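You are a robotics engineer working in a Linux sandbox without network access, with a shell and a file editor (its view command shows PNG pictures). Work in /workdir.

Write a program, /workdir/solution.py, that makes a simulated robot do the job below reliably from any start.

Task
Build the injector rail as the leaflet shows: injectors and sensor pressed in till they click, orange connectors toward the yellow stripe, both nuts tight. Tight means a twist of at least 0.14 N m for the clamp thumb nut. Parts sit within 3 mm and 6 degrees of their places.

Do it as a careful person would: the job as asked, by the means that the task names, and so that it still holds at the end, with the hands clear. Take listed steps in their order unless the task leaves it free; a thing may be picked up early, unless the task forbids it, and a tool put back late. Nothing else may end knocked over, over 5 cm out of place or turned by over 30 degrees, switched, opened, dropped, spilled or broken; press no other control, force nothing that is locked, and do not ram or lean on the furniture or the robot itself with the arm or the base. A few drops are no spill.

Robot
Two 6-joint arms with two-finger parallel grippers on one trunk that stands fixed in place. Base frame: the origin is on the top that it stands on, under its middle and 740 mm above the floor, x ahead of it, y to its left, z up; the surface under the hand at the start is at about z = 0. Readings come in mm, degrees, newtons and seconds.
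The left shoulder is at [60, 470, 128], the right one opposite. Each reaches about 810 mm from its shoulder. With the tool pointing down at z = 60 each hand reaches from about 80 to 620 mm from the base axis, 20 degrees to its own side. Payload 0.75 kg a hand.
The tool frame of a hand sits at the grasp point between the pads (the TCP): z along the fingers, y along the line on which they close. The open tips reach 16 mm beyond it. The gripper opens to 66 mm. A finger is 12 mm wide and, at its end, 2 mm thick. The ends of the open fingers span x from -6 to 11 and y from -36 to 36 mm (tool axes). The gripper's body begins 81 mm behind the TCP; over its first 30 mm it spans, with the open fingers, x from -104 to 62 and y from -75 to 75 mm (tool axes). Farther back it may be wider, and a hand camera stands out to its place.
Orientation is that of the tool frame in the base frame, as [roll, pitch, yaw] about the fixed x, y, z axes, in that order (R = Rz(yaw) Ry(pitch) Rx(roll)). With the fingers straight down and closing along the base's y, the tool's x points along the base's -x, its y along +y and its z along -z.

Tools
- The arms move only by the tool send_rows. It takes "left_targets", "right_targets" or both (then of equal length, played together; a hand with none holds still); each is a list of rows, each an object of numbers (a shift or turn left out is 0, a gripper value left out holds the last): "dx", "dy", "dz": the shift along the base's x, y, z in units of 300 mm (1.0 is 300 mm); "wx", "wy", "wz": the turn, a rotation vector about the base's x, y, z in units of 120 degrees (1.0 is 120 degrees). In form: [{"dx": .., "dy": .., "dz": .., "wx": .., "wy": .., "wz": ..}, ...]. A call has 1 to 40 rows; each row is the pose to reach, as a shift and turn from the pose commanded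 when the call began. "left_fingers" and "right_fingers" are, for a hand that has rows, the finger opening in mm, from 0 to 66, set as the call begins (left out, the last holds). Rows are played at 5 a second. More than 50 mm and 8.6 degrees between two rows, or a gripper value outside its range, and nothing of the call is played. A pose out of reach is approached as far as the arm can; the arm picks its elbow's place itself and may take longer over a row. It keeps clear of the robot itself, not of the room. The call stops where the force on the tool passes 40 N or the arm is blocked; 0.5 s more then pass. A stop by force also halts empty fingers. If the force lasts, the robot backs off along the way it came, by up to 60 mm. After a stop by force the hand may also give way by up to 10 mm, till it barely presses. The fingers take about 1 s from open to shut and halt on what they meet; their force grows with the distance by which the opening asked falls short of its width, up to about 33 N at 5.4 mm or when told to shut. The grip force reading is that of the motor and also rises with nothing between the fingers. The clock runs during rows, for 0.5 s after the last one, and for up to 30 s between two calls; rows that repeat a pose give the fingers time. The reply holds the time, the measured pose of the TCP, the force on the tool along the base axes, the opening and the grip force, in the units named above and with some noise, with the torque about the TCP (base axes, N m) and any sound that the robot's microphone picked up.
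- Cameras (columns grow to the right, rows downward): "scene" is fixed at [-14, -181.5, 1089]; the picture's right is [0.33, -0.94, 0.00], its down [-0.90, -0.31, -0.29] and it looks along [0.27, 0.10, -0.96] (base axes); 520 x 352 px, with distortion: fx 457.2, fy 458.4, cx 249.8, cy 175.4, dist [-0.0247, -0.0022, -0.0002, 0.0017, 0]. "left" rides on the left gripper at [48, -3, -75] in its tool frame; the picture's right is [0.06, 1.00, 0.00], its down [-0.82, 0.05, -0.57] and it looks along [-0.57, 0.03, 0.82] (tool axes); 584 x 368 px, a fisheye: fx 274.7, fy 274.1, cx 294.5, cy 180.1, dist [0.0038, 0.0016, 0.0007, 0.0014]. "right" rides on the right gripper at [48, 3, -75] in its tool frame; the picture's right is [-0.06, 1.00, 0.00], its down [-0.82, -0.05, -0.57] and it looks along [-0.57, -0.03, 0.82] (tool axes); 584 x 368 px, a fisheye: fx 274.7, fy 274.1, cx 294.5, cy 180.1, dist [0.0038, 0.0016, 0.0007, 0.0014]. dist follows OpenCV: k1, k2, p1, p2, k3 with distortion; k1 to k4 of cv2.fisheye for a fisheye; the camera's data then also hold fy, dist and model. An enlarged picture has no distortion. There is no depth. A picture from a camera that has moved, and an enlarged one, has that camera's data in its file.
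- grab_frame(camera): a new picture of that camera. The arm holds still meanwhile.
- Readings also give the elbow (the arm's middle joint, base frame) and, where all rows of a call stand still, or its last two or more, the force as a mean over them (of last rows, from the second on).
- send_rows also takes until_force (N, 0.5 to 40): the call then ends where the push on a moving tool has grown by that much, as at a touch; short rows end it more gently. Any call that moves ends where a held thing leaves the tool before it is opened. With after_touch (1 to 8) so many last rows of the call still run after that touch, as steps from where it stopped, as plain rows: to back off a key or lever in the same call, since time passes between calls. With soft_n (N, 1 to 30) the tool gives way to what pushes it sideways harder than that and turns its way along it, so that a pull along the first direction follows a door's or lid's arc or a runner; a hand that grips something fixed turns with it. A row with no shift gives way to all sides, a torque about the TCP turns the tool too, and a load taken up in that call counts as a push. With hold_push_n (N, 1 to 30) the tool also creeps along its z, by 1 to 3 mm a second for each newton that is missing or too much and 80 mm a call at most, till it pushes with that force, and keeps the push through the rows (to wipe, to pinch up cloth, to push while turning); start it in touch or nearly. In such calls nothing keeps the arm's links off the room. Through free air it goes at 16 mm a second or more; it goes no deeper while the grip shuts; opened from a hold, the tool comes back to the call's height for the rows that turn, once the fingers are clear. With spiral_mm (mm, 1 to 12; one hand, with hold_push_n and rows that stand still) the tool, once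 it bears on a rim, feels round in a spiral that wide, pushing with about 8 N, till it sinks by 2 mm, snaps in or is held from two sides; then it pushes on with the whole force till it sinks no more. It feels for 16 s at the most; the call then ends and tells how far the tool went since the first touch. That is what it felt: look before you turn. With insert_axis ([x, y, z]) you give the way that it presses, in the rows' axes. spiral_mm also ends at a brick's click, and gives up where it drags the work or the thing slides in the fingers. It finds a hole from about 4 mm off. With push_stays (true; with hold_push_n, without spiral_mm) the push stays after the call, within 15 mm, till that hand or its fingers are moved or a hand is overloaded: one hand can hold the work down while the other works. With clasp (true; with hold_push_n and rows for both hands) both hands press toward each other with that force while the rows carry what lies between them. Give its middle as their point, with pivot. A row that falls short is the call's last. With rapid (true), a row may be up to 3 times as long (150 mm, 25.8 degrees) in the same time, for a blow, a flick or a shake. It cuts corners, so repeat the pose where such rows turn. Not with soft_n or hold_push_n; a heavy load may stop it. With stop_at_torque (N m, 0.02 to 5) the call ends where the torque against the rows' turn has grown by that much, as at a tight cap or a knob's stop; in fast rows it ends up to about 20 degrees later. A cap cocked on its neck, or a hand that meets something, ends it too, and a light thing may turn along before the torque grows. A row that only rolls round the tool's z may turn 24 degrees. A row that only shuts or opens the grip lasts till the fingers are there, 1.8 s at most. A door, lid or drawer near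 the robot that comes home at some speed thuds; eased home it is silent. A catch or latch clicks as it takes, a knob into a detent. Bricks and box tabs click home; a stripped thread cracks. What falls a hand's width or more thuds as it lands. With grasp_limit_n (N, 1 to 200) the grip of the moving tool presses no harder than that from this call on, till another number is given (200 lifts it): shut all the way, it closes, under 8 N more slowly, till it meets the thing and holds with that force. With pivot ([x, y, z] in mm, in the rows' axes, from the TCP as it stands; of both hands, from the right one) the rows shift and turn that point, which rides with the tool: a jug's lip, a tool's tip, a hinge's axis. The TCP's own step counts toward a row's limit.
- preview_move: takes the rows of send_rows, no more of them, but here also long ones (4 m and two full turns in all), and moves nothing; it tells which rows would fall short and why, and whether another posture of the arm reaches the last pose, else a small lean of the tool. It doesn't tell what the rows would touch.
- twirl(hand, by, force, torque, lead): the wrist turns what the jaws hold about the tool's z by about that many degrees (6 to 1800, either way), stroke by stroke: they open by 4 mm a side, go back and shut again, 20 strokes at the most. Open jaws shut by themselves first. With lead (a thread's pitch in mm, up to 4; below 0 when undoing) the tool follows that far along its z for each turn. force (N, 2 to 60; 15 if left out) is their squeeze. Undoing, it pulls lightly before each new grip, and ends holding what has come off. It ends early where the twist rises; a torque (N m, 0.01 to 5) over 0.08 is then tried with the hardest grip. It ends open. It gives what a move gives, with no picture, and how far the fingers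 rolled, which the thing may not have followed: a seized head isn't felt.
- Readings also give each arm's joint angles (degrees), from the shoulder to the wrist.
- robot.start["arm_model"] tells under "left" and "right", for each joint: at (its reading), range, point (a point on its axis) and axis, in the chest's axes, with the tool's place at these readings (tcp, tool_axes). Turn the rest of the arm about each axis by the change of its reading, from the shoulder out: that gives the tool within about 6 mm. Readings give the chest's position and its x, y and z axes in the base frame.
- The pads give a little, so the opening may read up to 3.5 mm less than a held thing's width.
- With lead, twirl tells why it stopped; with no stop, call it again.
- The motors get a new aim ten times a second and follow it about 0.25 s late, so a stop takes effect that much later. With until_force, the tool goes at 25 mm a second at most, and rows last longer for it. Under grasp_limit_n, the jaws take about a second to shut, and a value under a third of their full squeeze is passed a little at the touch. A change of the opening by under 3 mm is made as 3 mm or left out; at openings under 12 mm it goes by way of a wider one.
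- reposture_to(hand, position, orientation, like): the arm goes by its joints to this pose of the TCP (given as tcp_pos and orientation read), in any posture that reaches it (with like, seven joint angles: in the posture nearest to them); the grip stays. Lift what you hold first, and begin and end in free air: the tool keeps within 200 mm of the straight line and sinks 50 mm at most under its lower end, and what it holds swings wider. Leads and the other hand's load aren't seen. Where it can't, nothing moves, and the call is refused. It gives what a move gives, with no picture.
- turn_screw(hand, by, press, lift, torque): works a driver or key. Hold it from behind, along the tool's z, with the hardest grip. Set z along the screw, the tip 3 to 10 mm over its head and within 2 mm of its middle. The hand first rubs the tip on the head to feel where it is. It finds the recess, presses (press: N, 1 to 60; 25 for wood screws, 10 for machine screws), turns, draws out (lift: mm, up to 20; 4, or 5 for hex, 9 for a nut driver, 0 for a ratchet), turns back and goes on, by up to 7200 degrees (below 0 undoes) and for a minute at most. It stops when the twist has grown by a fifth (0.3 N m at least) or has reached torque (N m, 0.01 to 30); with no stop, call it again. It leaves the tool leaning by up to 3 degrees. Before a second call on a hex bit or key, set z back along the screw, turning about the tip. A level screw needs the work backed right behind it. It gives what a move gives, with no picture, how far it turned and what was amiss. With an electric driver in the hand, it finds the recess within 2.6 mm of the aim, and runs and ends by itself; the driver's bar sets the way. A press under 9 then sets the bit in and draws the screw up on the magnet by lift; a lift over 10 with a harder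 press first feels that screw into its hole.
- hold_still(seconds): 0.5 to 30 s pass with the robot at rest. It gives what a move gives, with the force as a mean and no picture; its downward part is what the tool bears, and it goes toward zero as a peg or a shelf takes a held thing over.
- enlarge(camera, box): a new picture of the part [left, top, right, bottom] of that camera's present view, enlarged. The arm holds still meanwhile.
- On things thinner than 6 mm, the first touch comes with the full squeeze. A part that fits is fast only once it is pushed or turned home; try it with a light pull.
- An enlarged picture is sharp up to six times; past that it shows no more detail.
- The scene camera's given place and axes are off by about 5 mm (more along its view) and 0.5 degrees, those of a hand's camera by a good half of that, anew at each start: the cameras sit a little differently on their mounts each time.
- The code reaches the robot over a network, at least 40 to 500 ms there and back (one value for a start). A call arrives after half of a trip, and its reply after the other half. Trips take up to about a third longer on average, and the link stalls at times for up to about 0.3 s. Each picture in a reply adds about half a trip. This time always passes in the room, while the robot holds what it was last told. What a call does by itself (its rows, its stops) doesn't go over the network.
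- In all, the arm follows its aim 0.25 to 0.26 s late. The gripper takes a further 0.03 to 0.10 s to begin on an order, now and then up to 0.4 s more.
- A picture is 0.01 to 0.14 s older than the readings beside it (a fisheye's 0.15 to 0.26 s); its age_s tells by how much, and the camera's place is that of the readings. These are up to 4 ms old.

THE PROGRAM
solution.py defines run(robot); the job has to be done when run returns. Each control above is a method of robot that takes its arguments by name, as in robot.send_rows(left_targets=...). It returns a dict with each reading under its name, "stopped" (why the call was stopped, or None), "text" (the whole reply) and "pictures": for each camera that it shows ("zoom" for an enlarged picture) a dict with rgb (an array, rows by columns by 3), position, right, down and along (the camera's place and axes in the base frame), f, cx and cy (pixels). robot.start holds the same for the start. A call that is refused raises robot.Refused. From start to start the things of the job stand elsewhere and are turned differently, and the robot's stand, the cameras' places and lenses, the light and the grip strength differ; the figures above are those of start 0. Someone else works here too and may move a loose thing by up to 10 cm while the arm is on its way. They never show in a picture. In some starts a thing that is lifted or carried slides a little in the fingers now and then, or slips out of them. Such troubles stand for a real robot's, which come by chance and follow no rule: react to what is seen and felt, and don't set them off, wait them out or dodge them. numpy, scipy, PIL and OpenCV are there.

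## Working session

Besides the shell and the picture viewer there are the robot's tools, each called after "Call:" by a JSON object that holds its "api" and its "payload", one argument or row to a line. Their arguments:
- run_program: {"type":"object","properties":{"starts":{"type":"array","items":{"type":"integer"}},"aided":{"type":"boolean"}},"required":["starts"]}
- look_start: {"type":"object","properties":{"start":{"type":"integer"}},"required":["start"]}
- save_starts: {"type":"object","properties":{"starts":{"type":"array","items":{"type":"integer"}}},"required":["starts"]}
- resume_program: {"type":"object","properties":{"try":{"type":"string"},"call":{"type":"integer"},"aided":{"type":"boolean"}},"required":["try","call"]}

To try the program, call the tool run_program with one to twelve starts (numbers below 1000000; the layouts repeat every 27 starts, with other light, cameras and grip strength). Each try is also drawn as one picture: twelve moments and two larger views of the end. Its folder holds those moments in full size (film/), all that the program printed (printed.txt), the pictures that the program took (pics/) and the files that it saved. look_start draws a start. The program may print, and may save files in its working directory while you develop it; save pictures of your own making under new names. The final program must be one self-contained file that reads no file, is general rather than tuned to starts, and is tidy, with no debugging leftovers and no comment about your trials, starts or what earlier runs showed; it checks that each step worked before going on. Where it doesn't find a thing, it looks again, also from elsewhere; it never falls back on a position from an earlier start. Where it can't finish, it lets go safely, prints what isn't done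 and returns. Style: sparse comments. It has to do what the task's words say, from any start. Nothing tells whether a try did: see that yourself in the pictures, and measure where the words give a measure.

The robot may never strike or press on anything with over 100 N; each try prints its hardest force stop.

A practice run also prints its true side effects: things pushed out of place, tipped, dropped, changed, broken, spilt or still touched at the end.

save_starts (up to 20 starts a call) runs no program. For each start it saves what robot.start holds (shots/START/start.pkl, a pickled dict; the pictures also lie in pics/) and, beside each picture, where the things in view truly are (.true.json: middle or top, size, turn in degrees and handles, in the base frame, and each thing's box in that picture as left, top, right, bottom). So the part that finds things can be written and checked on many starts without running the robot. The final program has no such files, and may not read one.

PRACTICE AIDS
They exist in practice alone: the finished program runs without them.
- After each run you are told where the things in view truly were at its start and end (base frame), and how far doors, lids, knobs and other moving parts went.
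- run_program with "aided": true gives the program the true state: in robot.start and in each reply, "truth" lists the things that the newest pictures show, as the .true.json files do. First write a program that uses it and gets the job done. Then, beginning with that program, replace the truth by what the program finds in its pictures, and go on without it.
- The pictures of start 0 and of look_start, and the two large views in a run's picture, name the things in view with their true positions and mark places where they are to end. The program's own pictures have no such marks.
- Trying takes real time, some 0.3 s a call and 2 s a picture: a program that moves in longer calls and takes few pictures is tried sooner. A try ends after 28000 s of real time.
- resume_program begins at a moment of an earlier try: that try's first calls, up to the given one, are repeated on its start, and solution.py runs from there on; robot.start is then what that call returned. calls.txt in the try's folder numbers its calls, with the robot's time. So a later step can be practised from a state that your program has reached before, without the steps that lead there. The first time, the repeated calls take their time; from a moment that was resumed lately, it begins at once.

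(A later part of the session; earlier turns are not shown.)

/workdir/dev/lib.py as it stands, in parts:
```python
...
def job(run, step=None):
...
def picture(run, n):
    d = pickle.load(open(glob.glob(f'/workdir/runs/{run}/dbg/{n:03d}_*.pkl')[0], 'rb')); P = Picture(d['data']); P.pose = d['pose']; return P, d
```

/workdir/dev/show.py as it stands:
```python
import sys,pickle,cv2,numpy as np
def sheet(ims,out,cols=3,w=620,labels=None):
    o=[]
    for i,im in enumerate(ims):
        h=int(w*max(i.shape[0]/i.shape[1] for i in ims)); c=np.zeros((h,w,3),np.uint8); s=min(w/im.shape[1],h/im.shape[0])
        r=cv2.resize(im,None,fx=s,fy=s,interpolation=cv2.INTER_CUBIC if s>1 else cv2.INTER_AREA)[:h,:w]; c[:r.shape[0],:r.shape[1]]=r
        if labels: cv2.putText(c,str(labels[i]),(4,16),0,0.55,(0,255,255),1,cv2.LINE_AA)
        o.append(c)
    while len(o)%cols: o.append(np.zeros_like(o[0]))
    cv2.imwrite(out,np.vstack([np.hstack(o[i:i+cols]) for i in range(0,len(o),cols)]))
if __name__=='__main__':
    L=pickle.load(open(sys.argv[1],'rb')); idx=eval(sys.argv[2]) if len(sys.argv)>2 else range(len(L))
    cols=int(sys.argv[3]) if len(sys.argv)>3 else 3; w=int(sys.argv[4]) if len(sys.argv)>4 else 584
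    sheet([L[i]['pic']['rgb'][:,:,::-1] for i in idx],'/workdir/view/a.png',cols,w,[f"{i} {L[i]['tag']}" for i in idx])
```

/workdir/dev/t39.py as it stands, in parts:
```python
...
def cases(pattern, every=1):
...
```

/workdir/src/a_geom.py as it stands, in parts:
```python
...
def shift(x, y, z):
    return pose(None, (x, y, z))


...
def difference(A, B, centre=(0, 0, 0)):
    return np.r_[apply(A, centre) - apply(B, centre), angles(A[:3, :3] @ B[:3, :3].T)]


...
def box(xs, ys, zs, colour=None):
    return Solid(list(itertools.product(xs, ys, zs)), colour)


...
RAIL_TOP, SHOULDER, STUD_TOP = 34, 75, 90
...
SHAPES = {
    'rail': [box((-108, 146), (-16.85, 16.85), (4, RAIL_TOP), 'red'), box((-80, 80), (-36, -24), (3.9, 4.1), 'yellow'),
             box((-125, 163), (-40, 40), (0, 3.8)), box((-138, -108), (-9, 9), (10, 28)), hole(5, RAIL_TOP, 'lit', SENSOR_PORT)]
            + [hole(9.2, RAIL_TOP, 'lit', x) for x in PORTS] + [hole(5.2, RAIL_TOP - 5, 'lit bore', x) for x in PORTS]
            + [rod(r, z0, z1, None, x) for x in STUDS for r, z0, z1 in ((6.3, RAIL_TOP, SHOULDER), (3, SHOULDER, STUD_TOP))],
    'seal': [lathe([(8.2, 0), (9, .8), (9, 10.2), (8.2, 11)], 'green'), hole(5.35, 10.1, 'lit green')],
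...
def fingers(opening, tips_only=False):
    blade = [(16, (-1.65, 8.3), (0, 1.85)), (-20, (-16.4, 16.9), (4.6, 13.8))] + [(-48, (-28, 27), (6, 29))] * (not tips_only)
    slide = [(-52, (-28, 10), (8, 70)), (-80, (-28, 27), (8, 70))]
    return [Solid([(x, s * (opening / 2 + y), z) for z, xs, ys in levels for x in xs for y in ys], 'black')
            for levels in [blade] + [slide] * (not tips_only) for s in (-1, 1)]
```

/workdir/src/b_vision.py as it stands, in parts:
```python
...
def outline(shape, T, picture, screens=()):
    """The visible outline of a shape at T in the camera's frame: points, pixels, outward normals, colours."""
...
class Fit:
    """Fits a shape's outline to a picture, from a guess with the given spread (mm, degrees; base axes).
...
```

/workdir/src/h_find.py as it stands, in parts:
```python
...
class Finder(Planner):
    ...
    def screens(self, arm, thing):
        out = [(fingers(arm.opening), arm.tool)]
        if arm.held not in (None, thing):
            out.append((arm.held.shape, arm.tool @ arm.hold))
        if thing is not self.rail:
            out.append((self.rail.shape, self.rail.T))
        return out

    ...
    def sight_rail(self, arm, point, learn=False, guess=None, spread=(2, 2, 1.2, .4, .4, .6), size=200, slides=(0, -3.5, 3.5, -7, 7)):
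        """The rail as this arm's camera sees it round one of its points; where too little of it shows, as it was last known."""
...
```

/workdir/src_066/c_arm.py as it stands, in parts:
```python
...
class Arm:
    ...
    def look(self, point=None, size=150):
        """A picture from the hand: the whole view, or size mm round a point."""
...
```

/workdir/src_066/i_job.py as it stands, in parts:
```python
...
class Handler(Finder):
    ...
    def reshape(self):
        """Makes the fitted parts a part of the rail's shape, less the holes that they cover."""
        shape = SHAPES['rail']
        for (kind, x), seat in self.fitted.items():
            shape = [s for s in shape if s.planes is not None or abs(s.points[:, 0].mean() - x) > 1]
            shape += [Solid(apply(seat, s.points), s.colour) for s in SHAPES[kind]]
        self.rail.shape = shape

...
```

```bash
cd /workdir/dev; cat > t42.py <<'EOF'
from t39 import *
ims=[]
for name,k,kind,J,arm,T,point in cases('066_start40'):
    if k not in (188,205): continue
    P=arm.look(); best=None
    for dx in (0,2,4,6):
      for dz in (-3,0,3,6):
        f=Fit(J.rail.shape,T@shift(dx,0,dz),P,J.screens(arm,J.rail),2.5,(2,2,2,1,1,1),point,.5)
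        print(k,dx,dz,'%.2f %.1f'%(f.score,f.evidence),difference(inv(T)@f.T,np.eye(4),point),'%.1f'%f.shares.get('lit',-1))
        if best is None or f.evidence>best.evidence: best=f
    im=np.ascontiguousarray(P.rgb[:,:,::-1]); eye=inv(P.pose)
    _,u,_,C=outline(J.rail.shape,eye@best.T,P,[(s,eye@S) for s,S in J.screens(arm,J.rail)])
    for x,y in u: cv2.circle(im,(int(x*16),int(y*16)),12,(0,255,255),-1,cv2.LINE_AA,4)
    h=im.shape[0]; ims.append(cv2.resize(im[:int(h*.7),int(h*.3):int(h*.9)],(780,910),interpolation=cv2.INTER_CUBIC))
cv2.imwrite('/workdir/view/a.png',np.hstack(ims))
EOF
python3 t42.py
```

```text
188 0 -3 0.76 12.7 [-0.15 -0.16 -0.64 -0.03  0.34 -0.06] 0.0
188 0 0 0.76 12.9 [-0.1  -0.06 -0.33 -0.17  0.18 -0.05] 0.0
188 0 3 0.76 12.8 [-0.07 -0.03 -0.   -0.13 -0.05 -0.03] 0.0
188 0 6 0.75 12.1 [-0.27 -0.05  1.23 -0.1  -0.73 -0.02] -1.0
188 2 -3 0.79 13.8 [-0.04 -0.16 -0.58 -0.05  0.36 -0.07] 0.0
188 2 0 0.79 13.8 [ 0.03 -0.04 -0.29 -0.18  0.28 -0.05] 0.0
188 2 3 0.71 11.5 [ 2.61  0.24  2.49 -0.51 -0.59 -0.03] 0.2
188 2 6 0.69 10.5 [ 2.54  0.18  3.04 -0.47 -0.93 -0.03] 0.2
188 4 -3 0.63 8.8 [ 2.53  0.08 -0.88 -0.65 -0.08 -0.06] 1.0
188 4 0 0.67 10.1 [ 2.68  0.22  1.91 -0.56 -0.26 -0.03] 0.7
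188 4 3 0.72 12.0 [ 2.8   0.29  2.4  -0.57 -0.49 -0.02] 0.7
188 4 6 0.69 10.6 [ 2.67  0.2   3.05 -0.49 -0.85 -0.03] 0.4
188 6 -3 0.64 9.1 [ 2.66  0.06 -0.82 -0.64 -0.07 -0.07] 1.0
188 6 0 0.69 10.8 [ 2.83  0.25  1.93 -0.57 -0.19 -0.03] 1.0
188 6 3 0.71 11.5 [ 2.88  0.3   2.47 -0.56 -0.5  -0.01] 0.7
188 6 6 0.66 9.8 [ 2.85  0.23  3.05 -0.49 -0.8  -0.03] 0.3
205 0 -3 0.68 10.8 [-0.1  -0.25 -2.08 -0.27  0.85 -0.14] 0.1
205 0 0 0.65 9.8 [-0.11 -0.17 -1.49 -0.25  0.51 -0.09] 0.2
205 0 3 0.66 10.1 [-0.23 -0.1  -0.04 -0.14 -0.31 -0.03] 0.2
205 0 6 0.48 3.2 [-0.06 -0.15  3.42 -0.15 -1.25 -0.09] 0.1
205 2 -3 0.68 10.9 [ 0.01 -0.25 -2.11 -0.3   0.94 -0.14] 0.1
205 2 0 0.67 10.7 [ 0.   -0.19 -1.53 -0.24  0.59 -0.11] 0.1
205 2 3 0.61 8.5 [ 3.5   0.15  2.02 -0.69 -0.27 -0.07] 0.2
205 2 6 0.51 4.3 [-0.03 -0.12  3.22 -0.21 -1.17 -0.09] 0.3
205 4 -3 0.58 7.3 [ 4.5   0.03 -1.78 -0.93 -0.23 -0.09] 0.6
205 4 0 0.61 8.3 [ 3.49  0.08  1.28 -0.7   0.14 -0.11] 0.2
205 4 3 0.63 9.0 [ 4.33  0.21  2.72 -0.82 -0.44 -0.08] 0.3
205 4 6 0.65 9.7 [ 5.09  0.26  4.12 -0.8  -0.99 -0.09] 0.4
205 6 -3 0.55 6.0 [ 4.6   0.06 -1.68 -0.93 -0.19 -0.08] 0.5
205 6 0 0.58 7.0 [ 4.53  0.21  1.95 -0.85  0.07 -0.11] 0.4
205 6 3 0.65 10.1 [ 5.08  0.39  3.23 -0.9  -0.49 -0.04] 0.4
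205 6 6 0.63 9.3 [ 5.14  0.29  4.17 -0.81 -0.98 -0.08] 0.3
```

View /workdir/view/a.png

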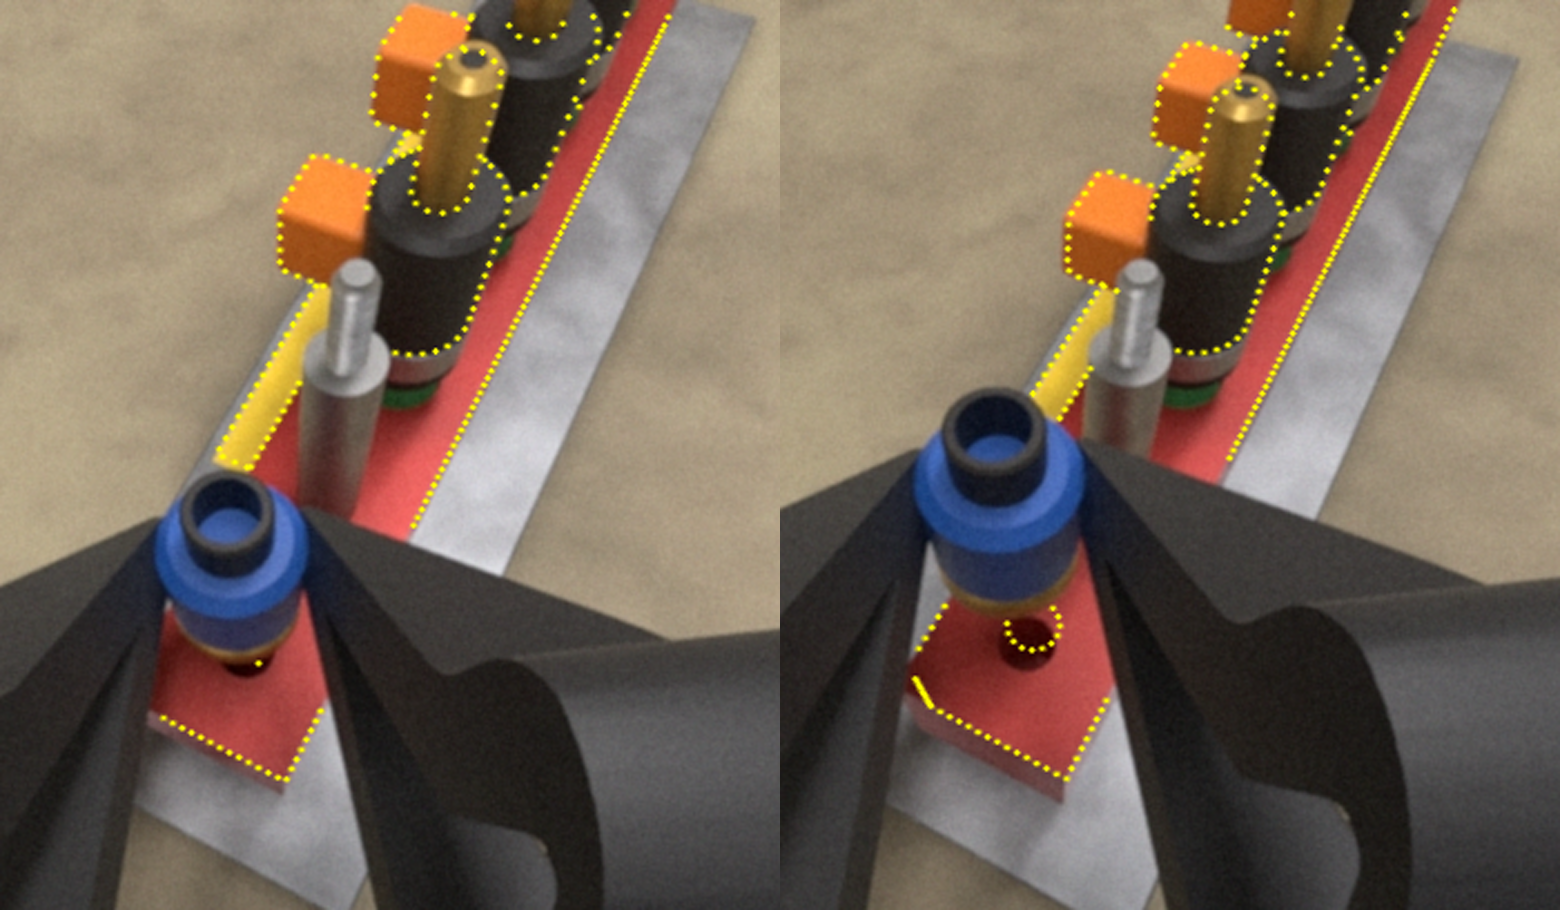

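```bash
cd /workdir/dev; cat > t43.py <<'EOF'
from t39 import *
base=list(SHAPES['rail'])
top=box((-108,146),(-16.85,16.85),(RAIL_TOP-.1,RAIL_TOP),'red')
body=box((-108,146),(-16.85,16.85),(4,RAIL_TOP))
variants={'old':base,'both':base+[top],'top':[body,top]+base[1:]}
acc={}
for name,k,kind,J,arm,T,point in cases(sys.argv[1],int(sys.argv[2])):
    if kind not in sys.argv[3]: continue
    row=''
    for v,shape in variants.items():
        SHAPES['rail']=shape; J.reshape()
        try: f=J.sight_rail(arm,point,guess=T,spread=(2,2,1.2,.5,.5,.6))
        except Trouble: continue
        d=difference(inv(T)@f.T,np.eye(4),point); sh=getattr(f,'shares',{})
        for c,x in sh.items(): acc.setdefault((kind,str(c)),{}).setdefault(v,[]).append(x)
        row+=' | %.2f red %.1f lit %4.1f %s'%(f.score,sh.get('red',-1),sh.get('lit',-1),' '.join('%4.1f'%v for v in d[:3]))
    if kind=='sensor': print(name[4:],k,kind[:3],row)
for key in sorted(acc): print(key,{v:'%.2f'%np.mean(x) for v,x in acc[key].items()})
EOF
python3 t43.py "066_start[34]*" 2 sensor > /tmp/a.txt & python3 t43.py "066_*" 5 seal,injector,nut > /tmp/b.txt; wait; cat /tmp/a.txt /tmp/b.txt
```

```text
start30 157 sen  | 0.92 red 1.0 lit  1.0  0.0 -0.0 -0.0 | 0.94 red 1.0 lit  1.0  0.0 -0.1  0.0 | 0.92 red 1.0 lit  1.0  0.5 -0.1  0.1
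start30 160 sen  | 0.65 red 0.7 lit  1.0  0.9  0.3  0.5 | 0.72 red 0.8 lit  1.0 -0.1 -0.1  0.1 | 0.80 red 1.0 lit  1.0  0.2 -0.0  0.2
start33 174 sen  | 0.80 red 1.0 lit  1.0  0.1  0.0 -0.0 | 0.78 red 0.9 lit  1.0  0.0  0.0 -0.1 | 0.80 red 0.9 lit  1.0  0.8  0.7  0.5
start35 164 sen  | 0.82 red 1.0 lit  0.9 -0.0 -0.0 -0.0 | 0.76 red 0.8 lit  0.9  0.0 -0.0 -0.1 | 0.71 red 0.7 lit  1.0  0.1 -0.0 -0.1
start37 180 sen  | 0.91 red 1.0 lit -1.0 -0.1 -0.0  0.1 | 0.89 red 0.9 lit -1.0  0.0 -0.1  0.1 | 0.86 red 0.9 lit -1.0  0.1 -0.3  0.1
start40 188 sen  | 0.78 red 1.0 lit -1.0 -0.3 -0.1 -0.4 | 0.68 red 0.7 lit  1.0  3.0  1.0  1.8 | 0.74 red 1.0 lit  1.0  2.9  0.9  1.9
start40 191 sen  | 0.76 red 0.9 lit -1.0  0.1 -0.4 -0.3 | 0.63 red 0.5 lit -1.0 -0.2 -0.3 -0.5 | 0.68 red 1.0 lit  1.0  4.1  1.2  2.3
start40 193 sen  | 0.78 red 1.0 lit -1.0 -0.1 -0.3 -0.4 | 0.62 red 0.5 lit -1.0 -0.5 -0.3 -0.6 | 0.71 red 1.0 lit  1.0  3.8  1.1  1.9
start40 196 sen  | 0.66 red 0.8 lit  0.1  2.4 -0.1  0.8 | 0.60 red 0.6 lit  1.0  4.6  1.5  2.2 | 0.71 red 1.0 lit  1.0  4.6  1.5  2.1
start40 199 sen  | 0.66 red 0.9 lit  0.5 -0.1 -0.1 -0.5 | 0.54 red 0.5 lit  0.2 -0.0  0.0 -0.0 | 0.70 red 1.0 lit  1.0  4.5  1.8  2.2
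start40 206 sen  | 0.64 red 0.8 lit  0.4  2.8  0.2  0.8 | 0.55 red 0.5 lit  1.0  5.2  1.8  1.8 | 0.70 red 1.0 lit  1.0  5.2  1.9  2.2
start40 216 sen  | 0.74 red 0.7 lit  1.0  0.6  0.2  0.4 | 0.66 red 0.7 lit  1.0  0.1  0.2  0.3 | 0.78 red 0.9 lit  1.0  0.5  0.3  0.5
('sensor', 'black') {'old': '0.66', 'both': '0.42', 'top': '0.30'}
('sensor', 'brass') {'old': '0.74', 'both': '0.72', 'top': '0.73'}
('sensor', 'green') {'old': '0.48', 'both': '0.36', 'top': '0.12'}
('sensor', 'lit') {'old': '0.74', 'both': '0.91', 'top': '1.00'}
('sensor', 'orange') {'old': '0.72', 'both': '0.75', 'top': '0.79'}
('sensor', 'red') {'old': '0.90', 'both': '0.71', 'top': '0.95'}
('sensor', 'yellow') {'old': '0.53', 'both': '0.80', 'top': '0.97'}
('injector', 'black') {'old': '0.50', 'both': '0.51', 'top': '0.47'}
('injector', 'brass') {'old': '0.70', 'both': '0.70', 'top': '0.75'}
('injector', 'green') {'old': '0.67', 'both': '0.67', 'top': '0.67'}
('injector', 'lit') {'old': '1.00', 'both': '1.00', 'top': '1.00'}
('injector', 'lit green') {'old': '0.70', 'both': '0.70', 'top': '0.74'}
('injector', 'orange') {'old': '0.81', 'both': '0.79', 'top': '0.86'}
('injector', 'red') {'old': '0.96', 'both': '0.97', 'top': '0.99'}
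('injector', 'yellow') {'old': '1.00', 'both': '0.99', 'top': '0.99'}
('nut', 'black') {'old': '0.55', 'both': '0.54', 'top': '0.55'}
('nut', 'blue') {'old': '0.73', 'both': '0.76', 'top': '0.77'}
('nut', 'brass') {'old': '0.39', 'both': '0.39', 'top': '0.39'}
('nut', 'green') {'both': '1.00', 'top': '1.00'}
('nut', 'lit') {'old': '0.67', 'both': '0.65', 'top': '0.68'}
('nut', 'orange') {'old': '0.71', 'both': '0.73', 'top': '0.72'}
('nut', 'red') {'old': '0.90', 'both': '0.91', 'top': '0.92'}
('nut', 'steel') {'old': '0.65', 'both': '0.64', 'top': '0.65'}
('nut', 'yellow') {'old': '1.00', 'both': '1.00', 'top': '1.00'}
('seal', 'green') {'old': '0.51', 'both': '0.51', 'top': '0.52'}
('seal', 'lit') {'old': '0.89', 'both': '0.88', 'top': '0.86'}
('seal', 'lit bore') {'old': '0.98', 'both': '0.98', 'top': '0.97'}
('seal', 'lit green') {'old': '0.55', 'both': '0.55', 'top': '0.54'}
('seal', 'red') {'old': '0.98', 'both': '0.98', 'top': '0.98'}
('seal', 'yellow') {'old': '1.00', 'both': '1.00', 'top': '1.00'}
```

```bash
cd /workdir/dev; cat > t44.py <<'EOF'
from lib import *
import re
base=list(SHAPES['rail'])
top=box((-108,146),(-16.85,16.85),(RAIL_TOP-.1,RAIL_TOP),'red')
body=box((-108,146),(-16.85,16.85),(4,RAIL_TOP))
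variants={'old':base,'both':base+[top],'top':[body,top]+base[1:]}
acc={}; n=0
for run in sorted(glob.glob('/workdir/runs/066_*')):
    name=os.path.basename(run); step=None; J=None
    for l in open(run+'/out.txt'):
        if l.startswith('SAVED'): step=int(l[10:12]); J=None
        m=re.match(r'\s+#(\d+) whole rail (\S+) (\d+)',l)
        if m and float(m[2])>.55:
            n+=1
            if n%4: continue
            J=J or job(name,step or 0)
            P,d=picture(name,int(m[1])); T0=d['items'][0]; row=''
            for v,shape in variants.items():
                SHAPES['rail']=shape; J.reshape(); T=shift(5,-4,3)@T0
                for reach in (16,2.5):
                    f=Fit(J.rail.shape,T,P,[(fingers(66),d['screens'][0])],reach,(15,15,15,4,4,4),slack=.5); T=f.T
                key='cal' if step is None else 'early' if step<5 else 'late'
                for c,x in getattr(f,'shares',{}).items(): acc.setdefault((key,str(c)),{}).setdefault(v,[]).append(x)
                acc.setdefault((key,'SCORE'),{}).setdefault(v,[]).append(f.score)
                dd=difference(inv(T0)@f.T,np.eye(4),(15,0,34))
                acc.setdefault((key,'DXY'),{}).setdefault(v,[]).append(norm(dd[:2])); acc.setdefault((key,'DZ'),{}).setdefault(v,[]).append(dd[2]); acc.setdefault((key,'DR'),{}).setdefault(v,[]).append(norm(dd[3:]))
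for key in sorted(acc): print(key,len(acc[key]['old']),{v:'%.2f (%.2f..%.2f)'%(np.mean(x),np.min(x),np.max(x)) for v,x in acc[key].items()})
EOF
time python3 t44.py
```

```text
('cal', 'DR') 32 {'old': '0.15 (0.01..1.10)', 'both': '0.50 (0.02..2.05)', 'top': '0.55 (0.01..1.82)'}
('cal', 'DXY') 32 {'old': '0.27 (0.00..4.15)', 'both': '0.45 (0.01..4.23)', 'top': '0.48 (0.00..4.26)'}
('cal', 'DZ') 32 {'old': '0.46 (-0.50..9.74)', 'both': '0.74 (-0.74..10.31)', 'top': '0.73 (-0.56..10.29)'}
('cal', 'SCORE') 32 {'old': '0.92 (0.80..0.99)', 'both': '0.93 (0.84..0.99)', 'top': '0.95 (0.83..1.00)'}
('cal', 'lit') 32 {'old': '0.89 (0.65..0.99)', 'both': '0.87 (0.65..0.99)', 'top': '0.87 (0.65..0.99)'}
('cal', 'lit bore') 30 {'old': '0.98 (0.83..1.00)', 'both': '0.92 (0.00..1.00)', 'top': '0.92 (0.00..1.00)'}
('cal', 'red') 32 {'old': '0.84 (0.47..1.00)', 'both': '0.91 (0.71..1.00)', 'top': '1.00 (0.97..1.00)'}
('cal', 'yellow') 32 {'old': '1.00 (1.00..1.00)', 'both': '1.00 (0.96..1.00)', 'top': '1.00 (0.98..1.00)'}
('early', 'DR') 18 {'old': '0.09 (0.01..0.25)', 'both': '0.23 (0.03..0.45)', 'top': '0.25 (0.01..0.54)'}
('early', 'DXY') 18 {'old': '0.08 (0.01..0.28)', 'both': '0.16 (0.04..0.38)', 'top': '0.22 (0.01..0.45)'}
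('early', 'DZ') 18 {'old': '-0.01 (-0.19..0.39)', 'both': '0.35 (-0.04..1.17)', 'top': '0.41 (-0.19..2.03)'}
('early', 'SCORE') 18 {'old': '0.88 (0.78..1.00)', 'both': '0.90 (0.82..1.00)', 'top': '0.89 (0.80..1.00)'}
('early', 'green') 15 {'old': '0.53 (0.18..0.80)', 'both': '0.51 (0.18..0.74)', 'top': '0.50 (0.18..0.80)'}
('early', 'lit') 18 {'old': '0.96 (0.81..1.00)', 'both': '0.96 (0.81..1.00)', 'top': '0.97 (0.80..1.00)'}
('early', 'lit bore') 15 {'old': '0.80 (0.12..1.00)', 'both': '0.81 (0.12..1.00)', 'top': '0.81 (0.12..1.00)'}
('early', 'lit green') 15 {'old': '0.56 (0.25..0.75)', 'both': '0.58 (0.25..0.75)', 'top': '0.59 (0.25..0.81)'}
('early', 'red') 18 {'old': '0.99 (0.92..1.00)', 'both': '0.99 (0.91..1.00)', 'top': '1.00 (1.00..1.00)'}
('early', 'yellow') 18 {'old': '1.00 (1.00..1.00)', 'both': '1.00 (1.00..1.00)', 'top': '1.00 (1.00..1.00)'}
('late', 'DR') 23 {'old': '0.02 (0.00..0.05)', 'both': '0.09 (0.00..0.32)', 'top': '0.14 (0.01..0.43)'}
('late', 'DXY') 23 {'old': '0.01 (0.00..0.03)', 'both': '0.07 (0.02..0.26)', 'top': '0.13 (0.00..0.40)'}
('late', 'DZ') 23 {'old': '0.00 (-0.05..0.06)', 'both': '0.20 (-0.08..0.65)', 'top': '0.32 (-0.09..1.40)'}
('late', 'SCORE') 23 {'old': '0.87 (0.71..0.95)', 'both': '0.88 (0.73..0.95)', 'top': '0.88 (0.73..0.94)'}
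('late', 'black') 23 {'old': '0.87 (0.24..1.00)', 'both': '0.86 (0.20..1.00)', 'top': '0.86 (0.20..1.00)'}
('late', 'blue') 9 {'old': '0.85 (0.70..1.00)', 'both': '0.86 (0.72..1.00)', 'top': '0.84 (0.70..0.96)'}
('late', 'brass') 23 {'old': '0.78 (0.60..1.00)', 'both': '0.78 (0.63..1.00)', 'top': '0.77 (0.59..1.00)'}
('late', 'green') 11 {'old': '0.45 (0.09..0.81)', 'both': '0.50 (0.27..1.00)', 'top': '0.48 (0.27..0.78)'}
('late', 'lit') 17 {'old': '0.94 (0.66..1.00)', 'both': '0.95 (0.63..1.00)', 'top': '0.95 (0.66..1.00)'}
('late', 'lit green') 11 {'old': '0.62 (0.38..0.94)', 'both': '0.63 (0.38..0.94)', 'top': '0.62 (0.38..0.94)'}
('late', 'orange') 23 {'old': '0.95 (0.90..1.00)', 'both': '0.95 (0.88..1.00)', 'top': '0.95 (0.88..1.00)'}
('late', 'red') 23 {'old': '0.93 (0.59..1.00)', 'both': '0.94 (0.67..1.00)', 'top': '0.97 (0.64..1.00)'}
('late', 'steel') 3 {'old': '0.69 (0.49..0.81)', 'both': '0.68 (0.48..0.81)', 'top': '0.69 (0.49..0.82)'}
('late', 'yellow') 23 {'old': '0.99 (0.94..1.00)', 'both': '1.00 (0.94..1.00)', 'top': '1.00 (0.97..1.00)'}
real	0m30.715s
user	0m34.585s
sys	0m0.630s
```

```bash
cd /workdir; wc -l src/*; cat src/a_geom.py src/b_vision.py
```

```text
   148 src/a_geom.py
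   142 src/b_vision.py
   280 src/c_arm.py
    75 src/d_room.py
   139 src/e_detect.py
    54 src/e_zcalib.py
    96 src/f_move.py
   152 src/g_plan.py
   288 src/h_find.py
   591 src/i_job.py
  1965 total
"""Builds the injector rail: seals, injectors, sensor, clamp bar and thumb nuts."""
import itertools
from contextlib import suppress
from functools import cached_property, partial

import cv2
import numpy as np
from numpy.linalg import inv, norm
from scipy.spatial import ConvexHull

# ---------------------------------------------------------------- geometry (mm, degrees)

X, Y, Z = np.eye(3)


def turn(vector):
    return cv2.Rodrigues(np.radians(np.asarray(vector, float)))[0]


def angles(R):
    return np.degrees(cv2.Rodrigues(np.ascontiguousarray(R[:3, :3]))[0].ravel())


def pose(R=None, p=None):
    T = np.eye(4)
    if R is not None:
        T[:3, :3] = R
    if p is not None:
        T[:3, 3] = p
    return T


def shift(x, y, z):
    return pose(None, (x, y, z))


def spin(vector):
    return pose(turn(vector))


def apply(T, points):
    return np.asarray(points) @ T[:3, :3].T + T[:3, 3]


def unit(v):
    return v / (norm(v) + 1e-12)


def wrap(a):
    return (a + 180) % 360 - 180


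def heading(v):
    return np.degrees(np.arctan2(v[1], v[0]))


def between(a, b):
    return np.degrees(np.arccos(np.clip(unit(a) @ unit(b), -1, 1)))


def swing(a, b):
    """The least turn that takes direction a to direction b."""
    return turn(unit(np.cross(a, b)) * between(a, b))


def nudge(T, x, centre=(0, 0, 0)):
    """T shifted by x[:3] and turned by x[3:] about its own point centre."""
    R, c = turn(x[3:]), apply(T, centre)
    return pose(R, c - R @ c + x[:3]) @ T


def difference(A, B, centre=(0, 0, 0)):
    return np.r_[apply(A, centre) - apply(B, centre), angles(A[:3, :3] @ B[:3, :3].T)]


def spread_along(R, sigmas):
    """The covariance of a pose whose shifts and turns along the axes R have these spreads."""
    A = np.kron(np.eye(2), R[:3, :3]) * sigmas
    return A @ A.T


def downward(yaw=0, pitch=0, roll=0):
    return turn(Z * yaw) @ np.diag([-1., 1, -1]) @ turn(Y * pitch) @ turn(X * roll)


def ring(r, z, x=0, y=0, n=40):
    a = np.arange(n) * 2 * np.pi / n
    return np.c_[x + r * np.cos(a), y + r * np.sin(a), np.full(n, z)]


class Solid:
    """A convex piece, or the rim of a hole; with a colour, its outline is looked for in pictures."""

    def __init__(self, points, colour=None):
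        self.points, self.colour = np.array(points, float), colour
        self.planes = None if str(colour).startswith('lit') else np.unique(ConvexHull(self.points).equations.round(5), axis=0)


def hole(r, z, colour, x=0):
    return Solid(ring(r, z, x), colour)


def lathe(profile, colour=None, x=0):
    return Solid(np.vstack([ring(r, z, x) for r, z in profile]), colour)


def rod(r, z0, z1, colour=None, x=0):
    return lathe([(r, z0), (r, z1)], colour, x)


def box(xs, ys, zs, colour=None):
    return Solid(list(itertools.product(xs, ys, zs)), colour)


def rounded_box(xs, ys, zs, r, colour):
    corner = [(.4 * r, 0), (.8 * r, .2 * r), (r, .8 * r)]
    P = lathe([(a, zs[0] + b) for a, b in corner] + [(a, zs[1] - b) for a, b in corner[::-1]]).points
    P[:, :2] += np.where(P[:, :2] > 0, (xs[1] - r, ys[1] - r), (xs[0] + r, ys[0] + r))
    return Solid(P, colour)


# ---------------------------------------------------------------- the parts, each in its own frame

PORTS, STUDS, SENSOR_PORT = (-60, -20, 20, 60), (-94, 94), 128
RAIL_TOP, SHOULDER, STUD_TOP = 34, 75, 90
PLACES = {'seal': PORTS, 'injector': PORTS, 'sensor': [SENSOR_PORT], 'bar': [0], 'nut': STUDS}  # in the leaflet's order
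SHAPES = {
    'rail': [box((-108, 146), (-16.85, 16.85), (4, RAIL_TOP), 'red'), box((-80, 80), (-36, -24), (3.9, 4.1), 'yellow'),
             box((-125, 163), (-40, 40), (0, 3.8)), box((-138, -108), (-9, 9), (10, 28)), hole(5, RAIL_TOP, 'lit', SENSOR_PORT)]
            + [hole(9.2, RAIL_TOP, 'lit', x) for x in PORTS] + [hole(5.2, RAIL_TOP - 5, 'lit bore', x) for x in PORTS]
            + [rod(r, z0, z1, None, x) for x in STUDS for r, z0, z1 in ((6.3, RAIL_TOP, SHOULDER), (3, SHOULDER, STUD_TOP))],
    'seal': [lathe([(8.2, 0), (9, .8), (9, 10.2), (8.2, 11)], 'green'), hole(5.35, 10.1, 'lit green')],
    'injector': [rod(4.9, 0, 26), lathe([(9.3, 25.8), (11.15, 27.6), (11.15, 36.8)]), lathe([(10.9, 36.8), (10.9, 58.9), (9.3, 60.5)], 'black'),
                 lathe([(4.45, 60.5), (4.45, 77), (3.45, 78)], 'brass'), rounded_box((-7.2, 7.2), (9, 25), (41.1, 54.5), 1.9, 'orange')],
    'sensor': [lathe([(3.9, 0), (4.9, 1), (4.9, 14.2)], 'brass'), lathe([(9.8, 14.2), (10.35, 14.8), (10.35, 18.4), (9.8, 19)], 'brass'),
               lathe([(8.4, 19), (10.35, 21), (10.35, 35.9), (8.1, 38.2)], 'blue'), lathe([(5.9, 38.2), (5.9, 45.5), (5.4, 46)], 'black')],
    'bar': [box((-106, 106), (-11, 11), (0, 8), 'steel')] + [hole(5.4, 8, 'lit', x) for x in PORTS] + [hole(3.5, 8, 'lit', x) for x in STUDS],
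    'nut': [lathe([(10.5, 4.7), (11, 5.2), (11, 15.5), (10.5, 16)], 'brass'), rod(8, 0, 4.7, 'brass'), hole(3.3, 16, 'lit'), hole(3.3, 0, 'lit')],
}


def fingers(opening, tips_only=False):
    blade = [(16, (-1.65, 8.3), (0, 1.85)), (-20, (-16.4, 16.9), (4.6, 13.8))] + [(-48, (-28, 27), (6, 29))] * (not tips_only)
    slide = [(-52, (-28, 10), (8, 70)), (-80, (-28, 27), (8, 70))]
    return [Solid([(x, s * (opening / 2 + y), z) for z, xs, ys in levels for x in xs for y in ys], 'black')
            for levels in [blade] + [slide] * (not tips_only) for s in (-1, 1)]


# ---------------------------------------------------------------- pictures


class Picture:
    def __init__(self, data):
        self.data, self.rgb, self.f = data, data['rgb'], data['f']
        self.given = pose(np.array([data['right'], data['down'], data['along']]).T, data['position'])
        self.pose = self.given
        self.maps = {}

    def project(self, points):
        """Pixels of points in the camera's frame."""
        c, d = np.atleast_2d(points), self.data
        r = np.hypot(c[:, 0], c[:, 1]) + 1e-9
        if d.get('model') == 'fisheye':
            t = np.arctan2(r, c[:, 2])
            gain = t * np.polyval(np.r_[d['dist'][::-1], 1], t * t) / r
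        else:
            gain = 1 / np.maximum(c[:, 2], 1e-3)
            if 'dist' in d:
                gain = gain * np.polyval([d['dist'][1], d['dist'][0], 1], np.minimum(r * gain, 1) ** 2)
        return c[:, :2] * gain[:, None] * [self.f, d.get('fy', self.f)] + [d['cx'], d['cy']]

    def feature(self, colour):
        """A map that is higher on that colour than on what surrounds it."""
        if colour not in self.maps:
            image = cv2.GaussianBlur(self.rgb.astype('f4'), (0, 0), .8) + 12
            R, G, B = (image / 100).transpose(2, 0, 1)
            r, g, b = np.log(image).transpose(2, 0, 1)
            self.maps[colour] = {'red': R - G, 'orange': 1.5 * np.minimum(R - G, 2.5 * (G - B)), 'yellow': G - B, 'brass': 2 * (G - B),
                                 'green': 1.5 * (g - r).clip(-.05), 'blue': b - r, 'steel': 3 * (b - r), 'wood': 3 * (r - b),
                                 'black': -(r + g + b) / 3, 'lit': r, 'lit bore': r, 'lit green': g}[colour]
        return self.maps[colour]

    def edges(self, pixels, normals, colours, blur):
        """How sharply each colour falls off outward at pixels (points x trials x 2), from -1 to 1."""
        out = np.zeros(pixels.shape[:2], 'f4')
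        for colour in set(colours):
            key, rows = (colour, round(blur, 1)), colours == colour
            if key not in self.maps:
                soft = cv2.GaussianBlur(self.feature(colour), (0, 0), blur)
                self.maps[key] = np.dstack([cv2.Sobel(soft, -1, 1, 0), cv2.Sobel(soft, -1, 0, 1)]) * np.float32(-.31 * np.hypot(blur, 1.2))
            slope = cv2.remap(self.maps[key], pixels[rows].astype('f4'), None, cv2.INTER_LINEAR)
            out[rows] = (slope * normals[rows, None]).sum(2)
        return out / (np.abs(out) + .15)


def hidden(points, eye, solids, margin):
    out = np.zeros(len(points), bool)
    for s in solids:
        if s.planes is not None:
            a = points @ s.planes[:, :3].T + s.planes[:, 3] - margin
            b = (eye - points) @ s.planes[:, :3].T
            t = -a / np.where(np.abs(b) < 1e-9, 1e-9, b)
            out |= np.where(b < 0, t, 0).max(1).clip(0) < np.where(b >= 0, t, 1).min(1)
    return out


def outline(shape, T, picture, screens=()):
    """The visible outline of a shape at T in the camera's frame: points, pixels, outward normals, colours."""
    P, D, C = [np.zeros((0, 3))], [np.zeros((0, 3))], []
    for s in shape:
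        c = apply(T, s.points)
        if s.colour is None or c[:, 2].max() < 20:
            continue
        hull = cv2.convexHull((1000 * c[:, :2] / c[:, 2:].clip(5)).astype('f4'), returnPoints=False)[:, 0]
        a, b = s.points[hull], s.points[np.roll(hull, -1)]
        length = norm(b - a, axis=1)
        end = np.cumsum(length)
        n = int(np.clip(end[-1] * picture.f / norm(c, axis=1).min() / 6, 16, 300))
        at = (np.arange(n) + .5) * end[-1] / n
        k = np.searchsorted(end, at)
        along = (b - a)[k] / length[k, None]
        P.append(b[k] - along * (end[k] - at)[:, None])
        D.append(-along if s.planes is None else along)
        C += [s.colour] * n
    P, D, C = np.vstack(P), np.vstack(D), np.array(C, str)
    c = apply(T, P)
    u = picture.project(c)
    t = picture.project(apply(T, P + .05 * D)) - u
    N = np.c_[t[:, 1], -t[:, 0]] / (norm(t, axis=1)[:, None] + 1e-12)
    keep = (c[:, 2] > 10) & (u > 4).all(1) & (u < np.array(picture.rgb.shape[1::-1]) - 5).all(1)
    eye, rim = inv(T)[:3, 3], np.char.startswith(C, 'lit') * np.sign(P[:, 2] - 1) + 5 * (C == 'lit bore')
    keep &= (C != 'lit bore') | (eye[2] - P[:, 2] > .7 * norm(eye - P, axis=1))
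    keep[keep] = ~hidden((P + Z * rim[:, None])[keep], eye, shape, -.15)
    brass = keep & (C == 'brass')
    keep[brass] = ~hidden(P[brass], 2 * P[brass] - eye, [s for s in shape if s.colour == 'brass'], -.15)
    for solids, S in screens:
        keep[keep] = ~hidden(apply(inv(S), c[keep]), inv(S)[:3, 3], solids, .4)
    return P[keep], u[keep], N[keep], C[keep]


class Fit:
    """Fits a shape's outline to a picture, from a guess with the given spread (mm, degrees; base axes).

    T is the pose in the base frame, count the outline's points in view, score the share of them found within slack,
    evidence a score that grows with their number, info how well the picture fixes the pose, and spread the doubt that is left.
    """

    def __init__(self, shape, guess, picture, screens=(), reach=6., spread=(5, 5, 5, 3, 3, 3), centre=None, slack=.25):
        self.T, self.score, self.evidence, self.count, self.centre = guess, 0., 0., 0, np.zeros(3)
        eye = inv(picture.pose)
        screens = [(solids, eye @ S) for solids, S in screens]
        P, u, N, C = outline(shape, eye @ guess, picture, screens)
        if len(P) < 12:
            return
        self.centre = centre = P.mean(0) if centre is None else np.asarray(centre, float)
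        scale = picture.f / norm(apply(eye @ guess, centre))
        prior = np.diag(1 / np.array(spread, float) ** 2) if np.ndim(spread) == 1 else inv(spread)
        T = guess
        if reach * scale > 5:
            step = max(1.2, reach * scale / 25)
            g = np.arange(-reach * scale, reach * scale + .1, step)
            grid = np.stack(np.meshgrid(g, g), -1).reshape(-1, 2)
            score = picture.edges(u[:, None] + grid, N, C, max(step, .5 * scale)).clip(0).mean(0)
            best = grid[(score * (1 - .15 * (grid ** 2).sum(1) / (reach * scale) ** 2)).argmax()]
            c = apply(guess, centre)
            J = (picture.project(apply(eye, c + np.eye(3))) - picture.project(apply(eye, c))).T
            T = shift(*np.linalg.solve(100 * J.T @ J + prior[:3, :3], 100 * J.T @ best)) @ guess
        for span in np.maximum(np.array([2.5, 2, 1.3, .8, .5, .4]).clip(0, reach) * scale, [4, 4, 3, 3, 2.5, 2]):
            P, u, N, C = outline(shape, eye @ T, picture, screens)
            if len(P) < 12:
                return
            t = np.linspace(-span, span, 41)
            S = picture.edges(u[:, None] + t[:, None] * N[:, None], N, C, max(.7, span / 8))
            S[:, 1:-1] *= (S[:, 1:-1] >= S[:, :-2]) & (S[:, 1:-1] > S[:, 2:])
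            S = S[:, 1:-1] * (1 - .4 * (t[1:-1] / span) ** 2)
            d, sure = t[1:-1][S.argmax(1)], (2 * S.max(1) - .3).clip(0, 1)
            J = np.stack([((picture.project(apply(eye @ nudge(T, .01 * e, centre), P)) - u) * N).sum(1) * 100 for e in np.eye(6)], 1)
            pull, x = prior @ difference(T, guess, centre), np.zeros(6)
            for tolerance in span / np.array([1, 2, 3, 4]):
                H = J.T * sure / (1 + ((d - J @ x) / tolerance) ** 2) ** 2 / max(2, span / 2) ** 2
                x = np.linalg.solve(H @ J + prior, H @ d - pull)
            T = nudge(T, x, centre)
        found = (sure > .2) & (np.abs(d - J @ x) < max(1.2, slack * scale, picture.f / 650))
        self.shares = {colour: found[C == colour].mean() for colour in set(C)}
        weights = [(C == colour).sum() ** .5 for colour in self.shares]
        self.score = np.average(list(self.shares.values()), weights=weights)
        self.evidence = (self.score - .4) * sum(weights)
        self.T, self.count, self.info, self.spread = T, len(P), H @ J, inv(H @ J + prior)
```

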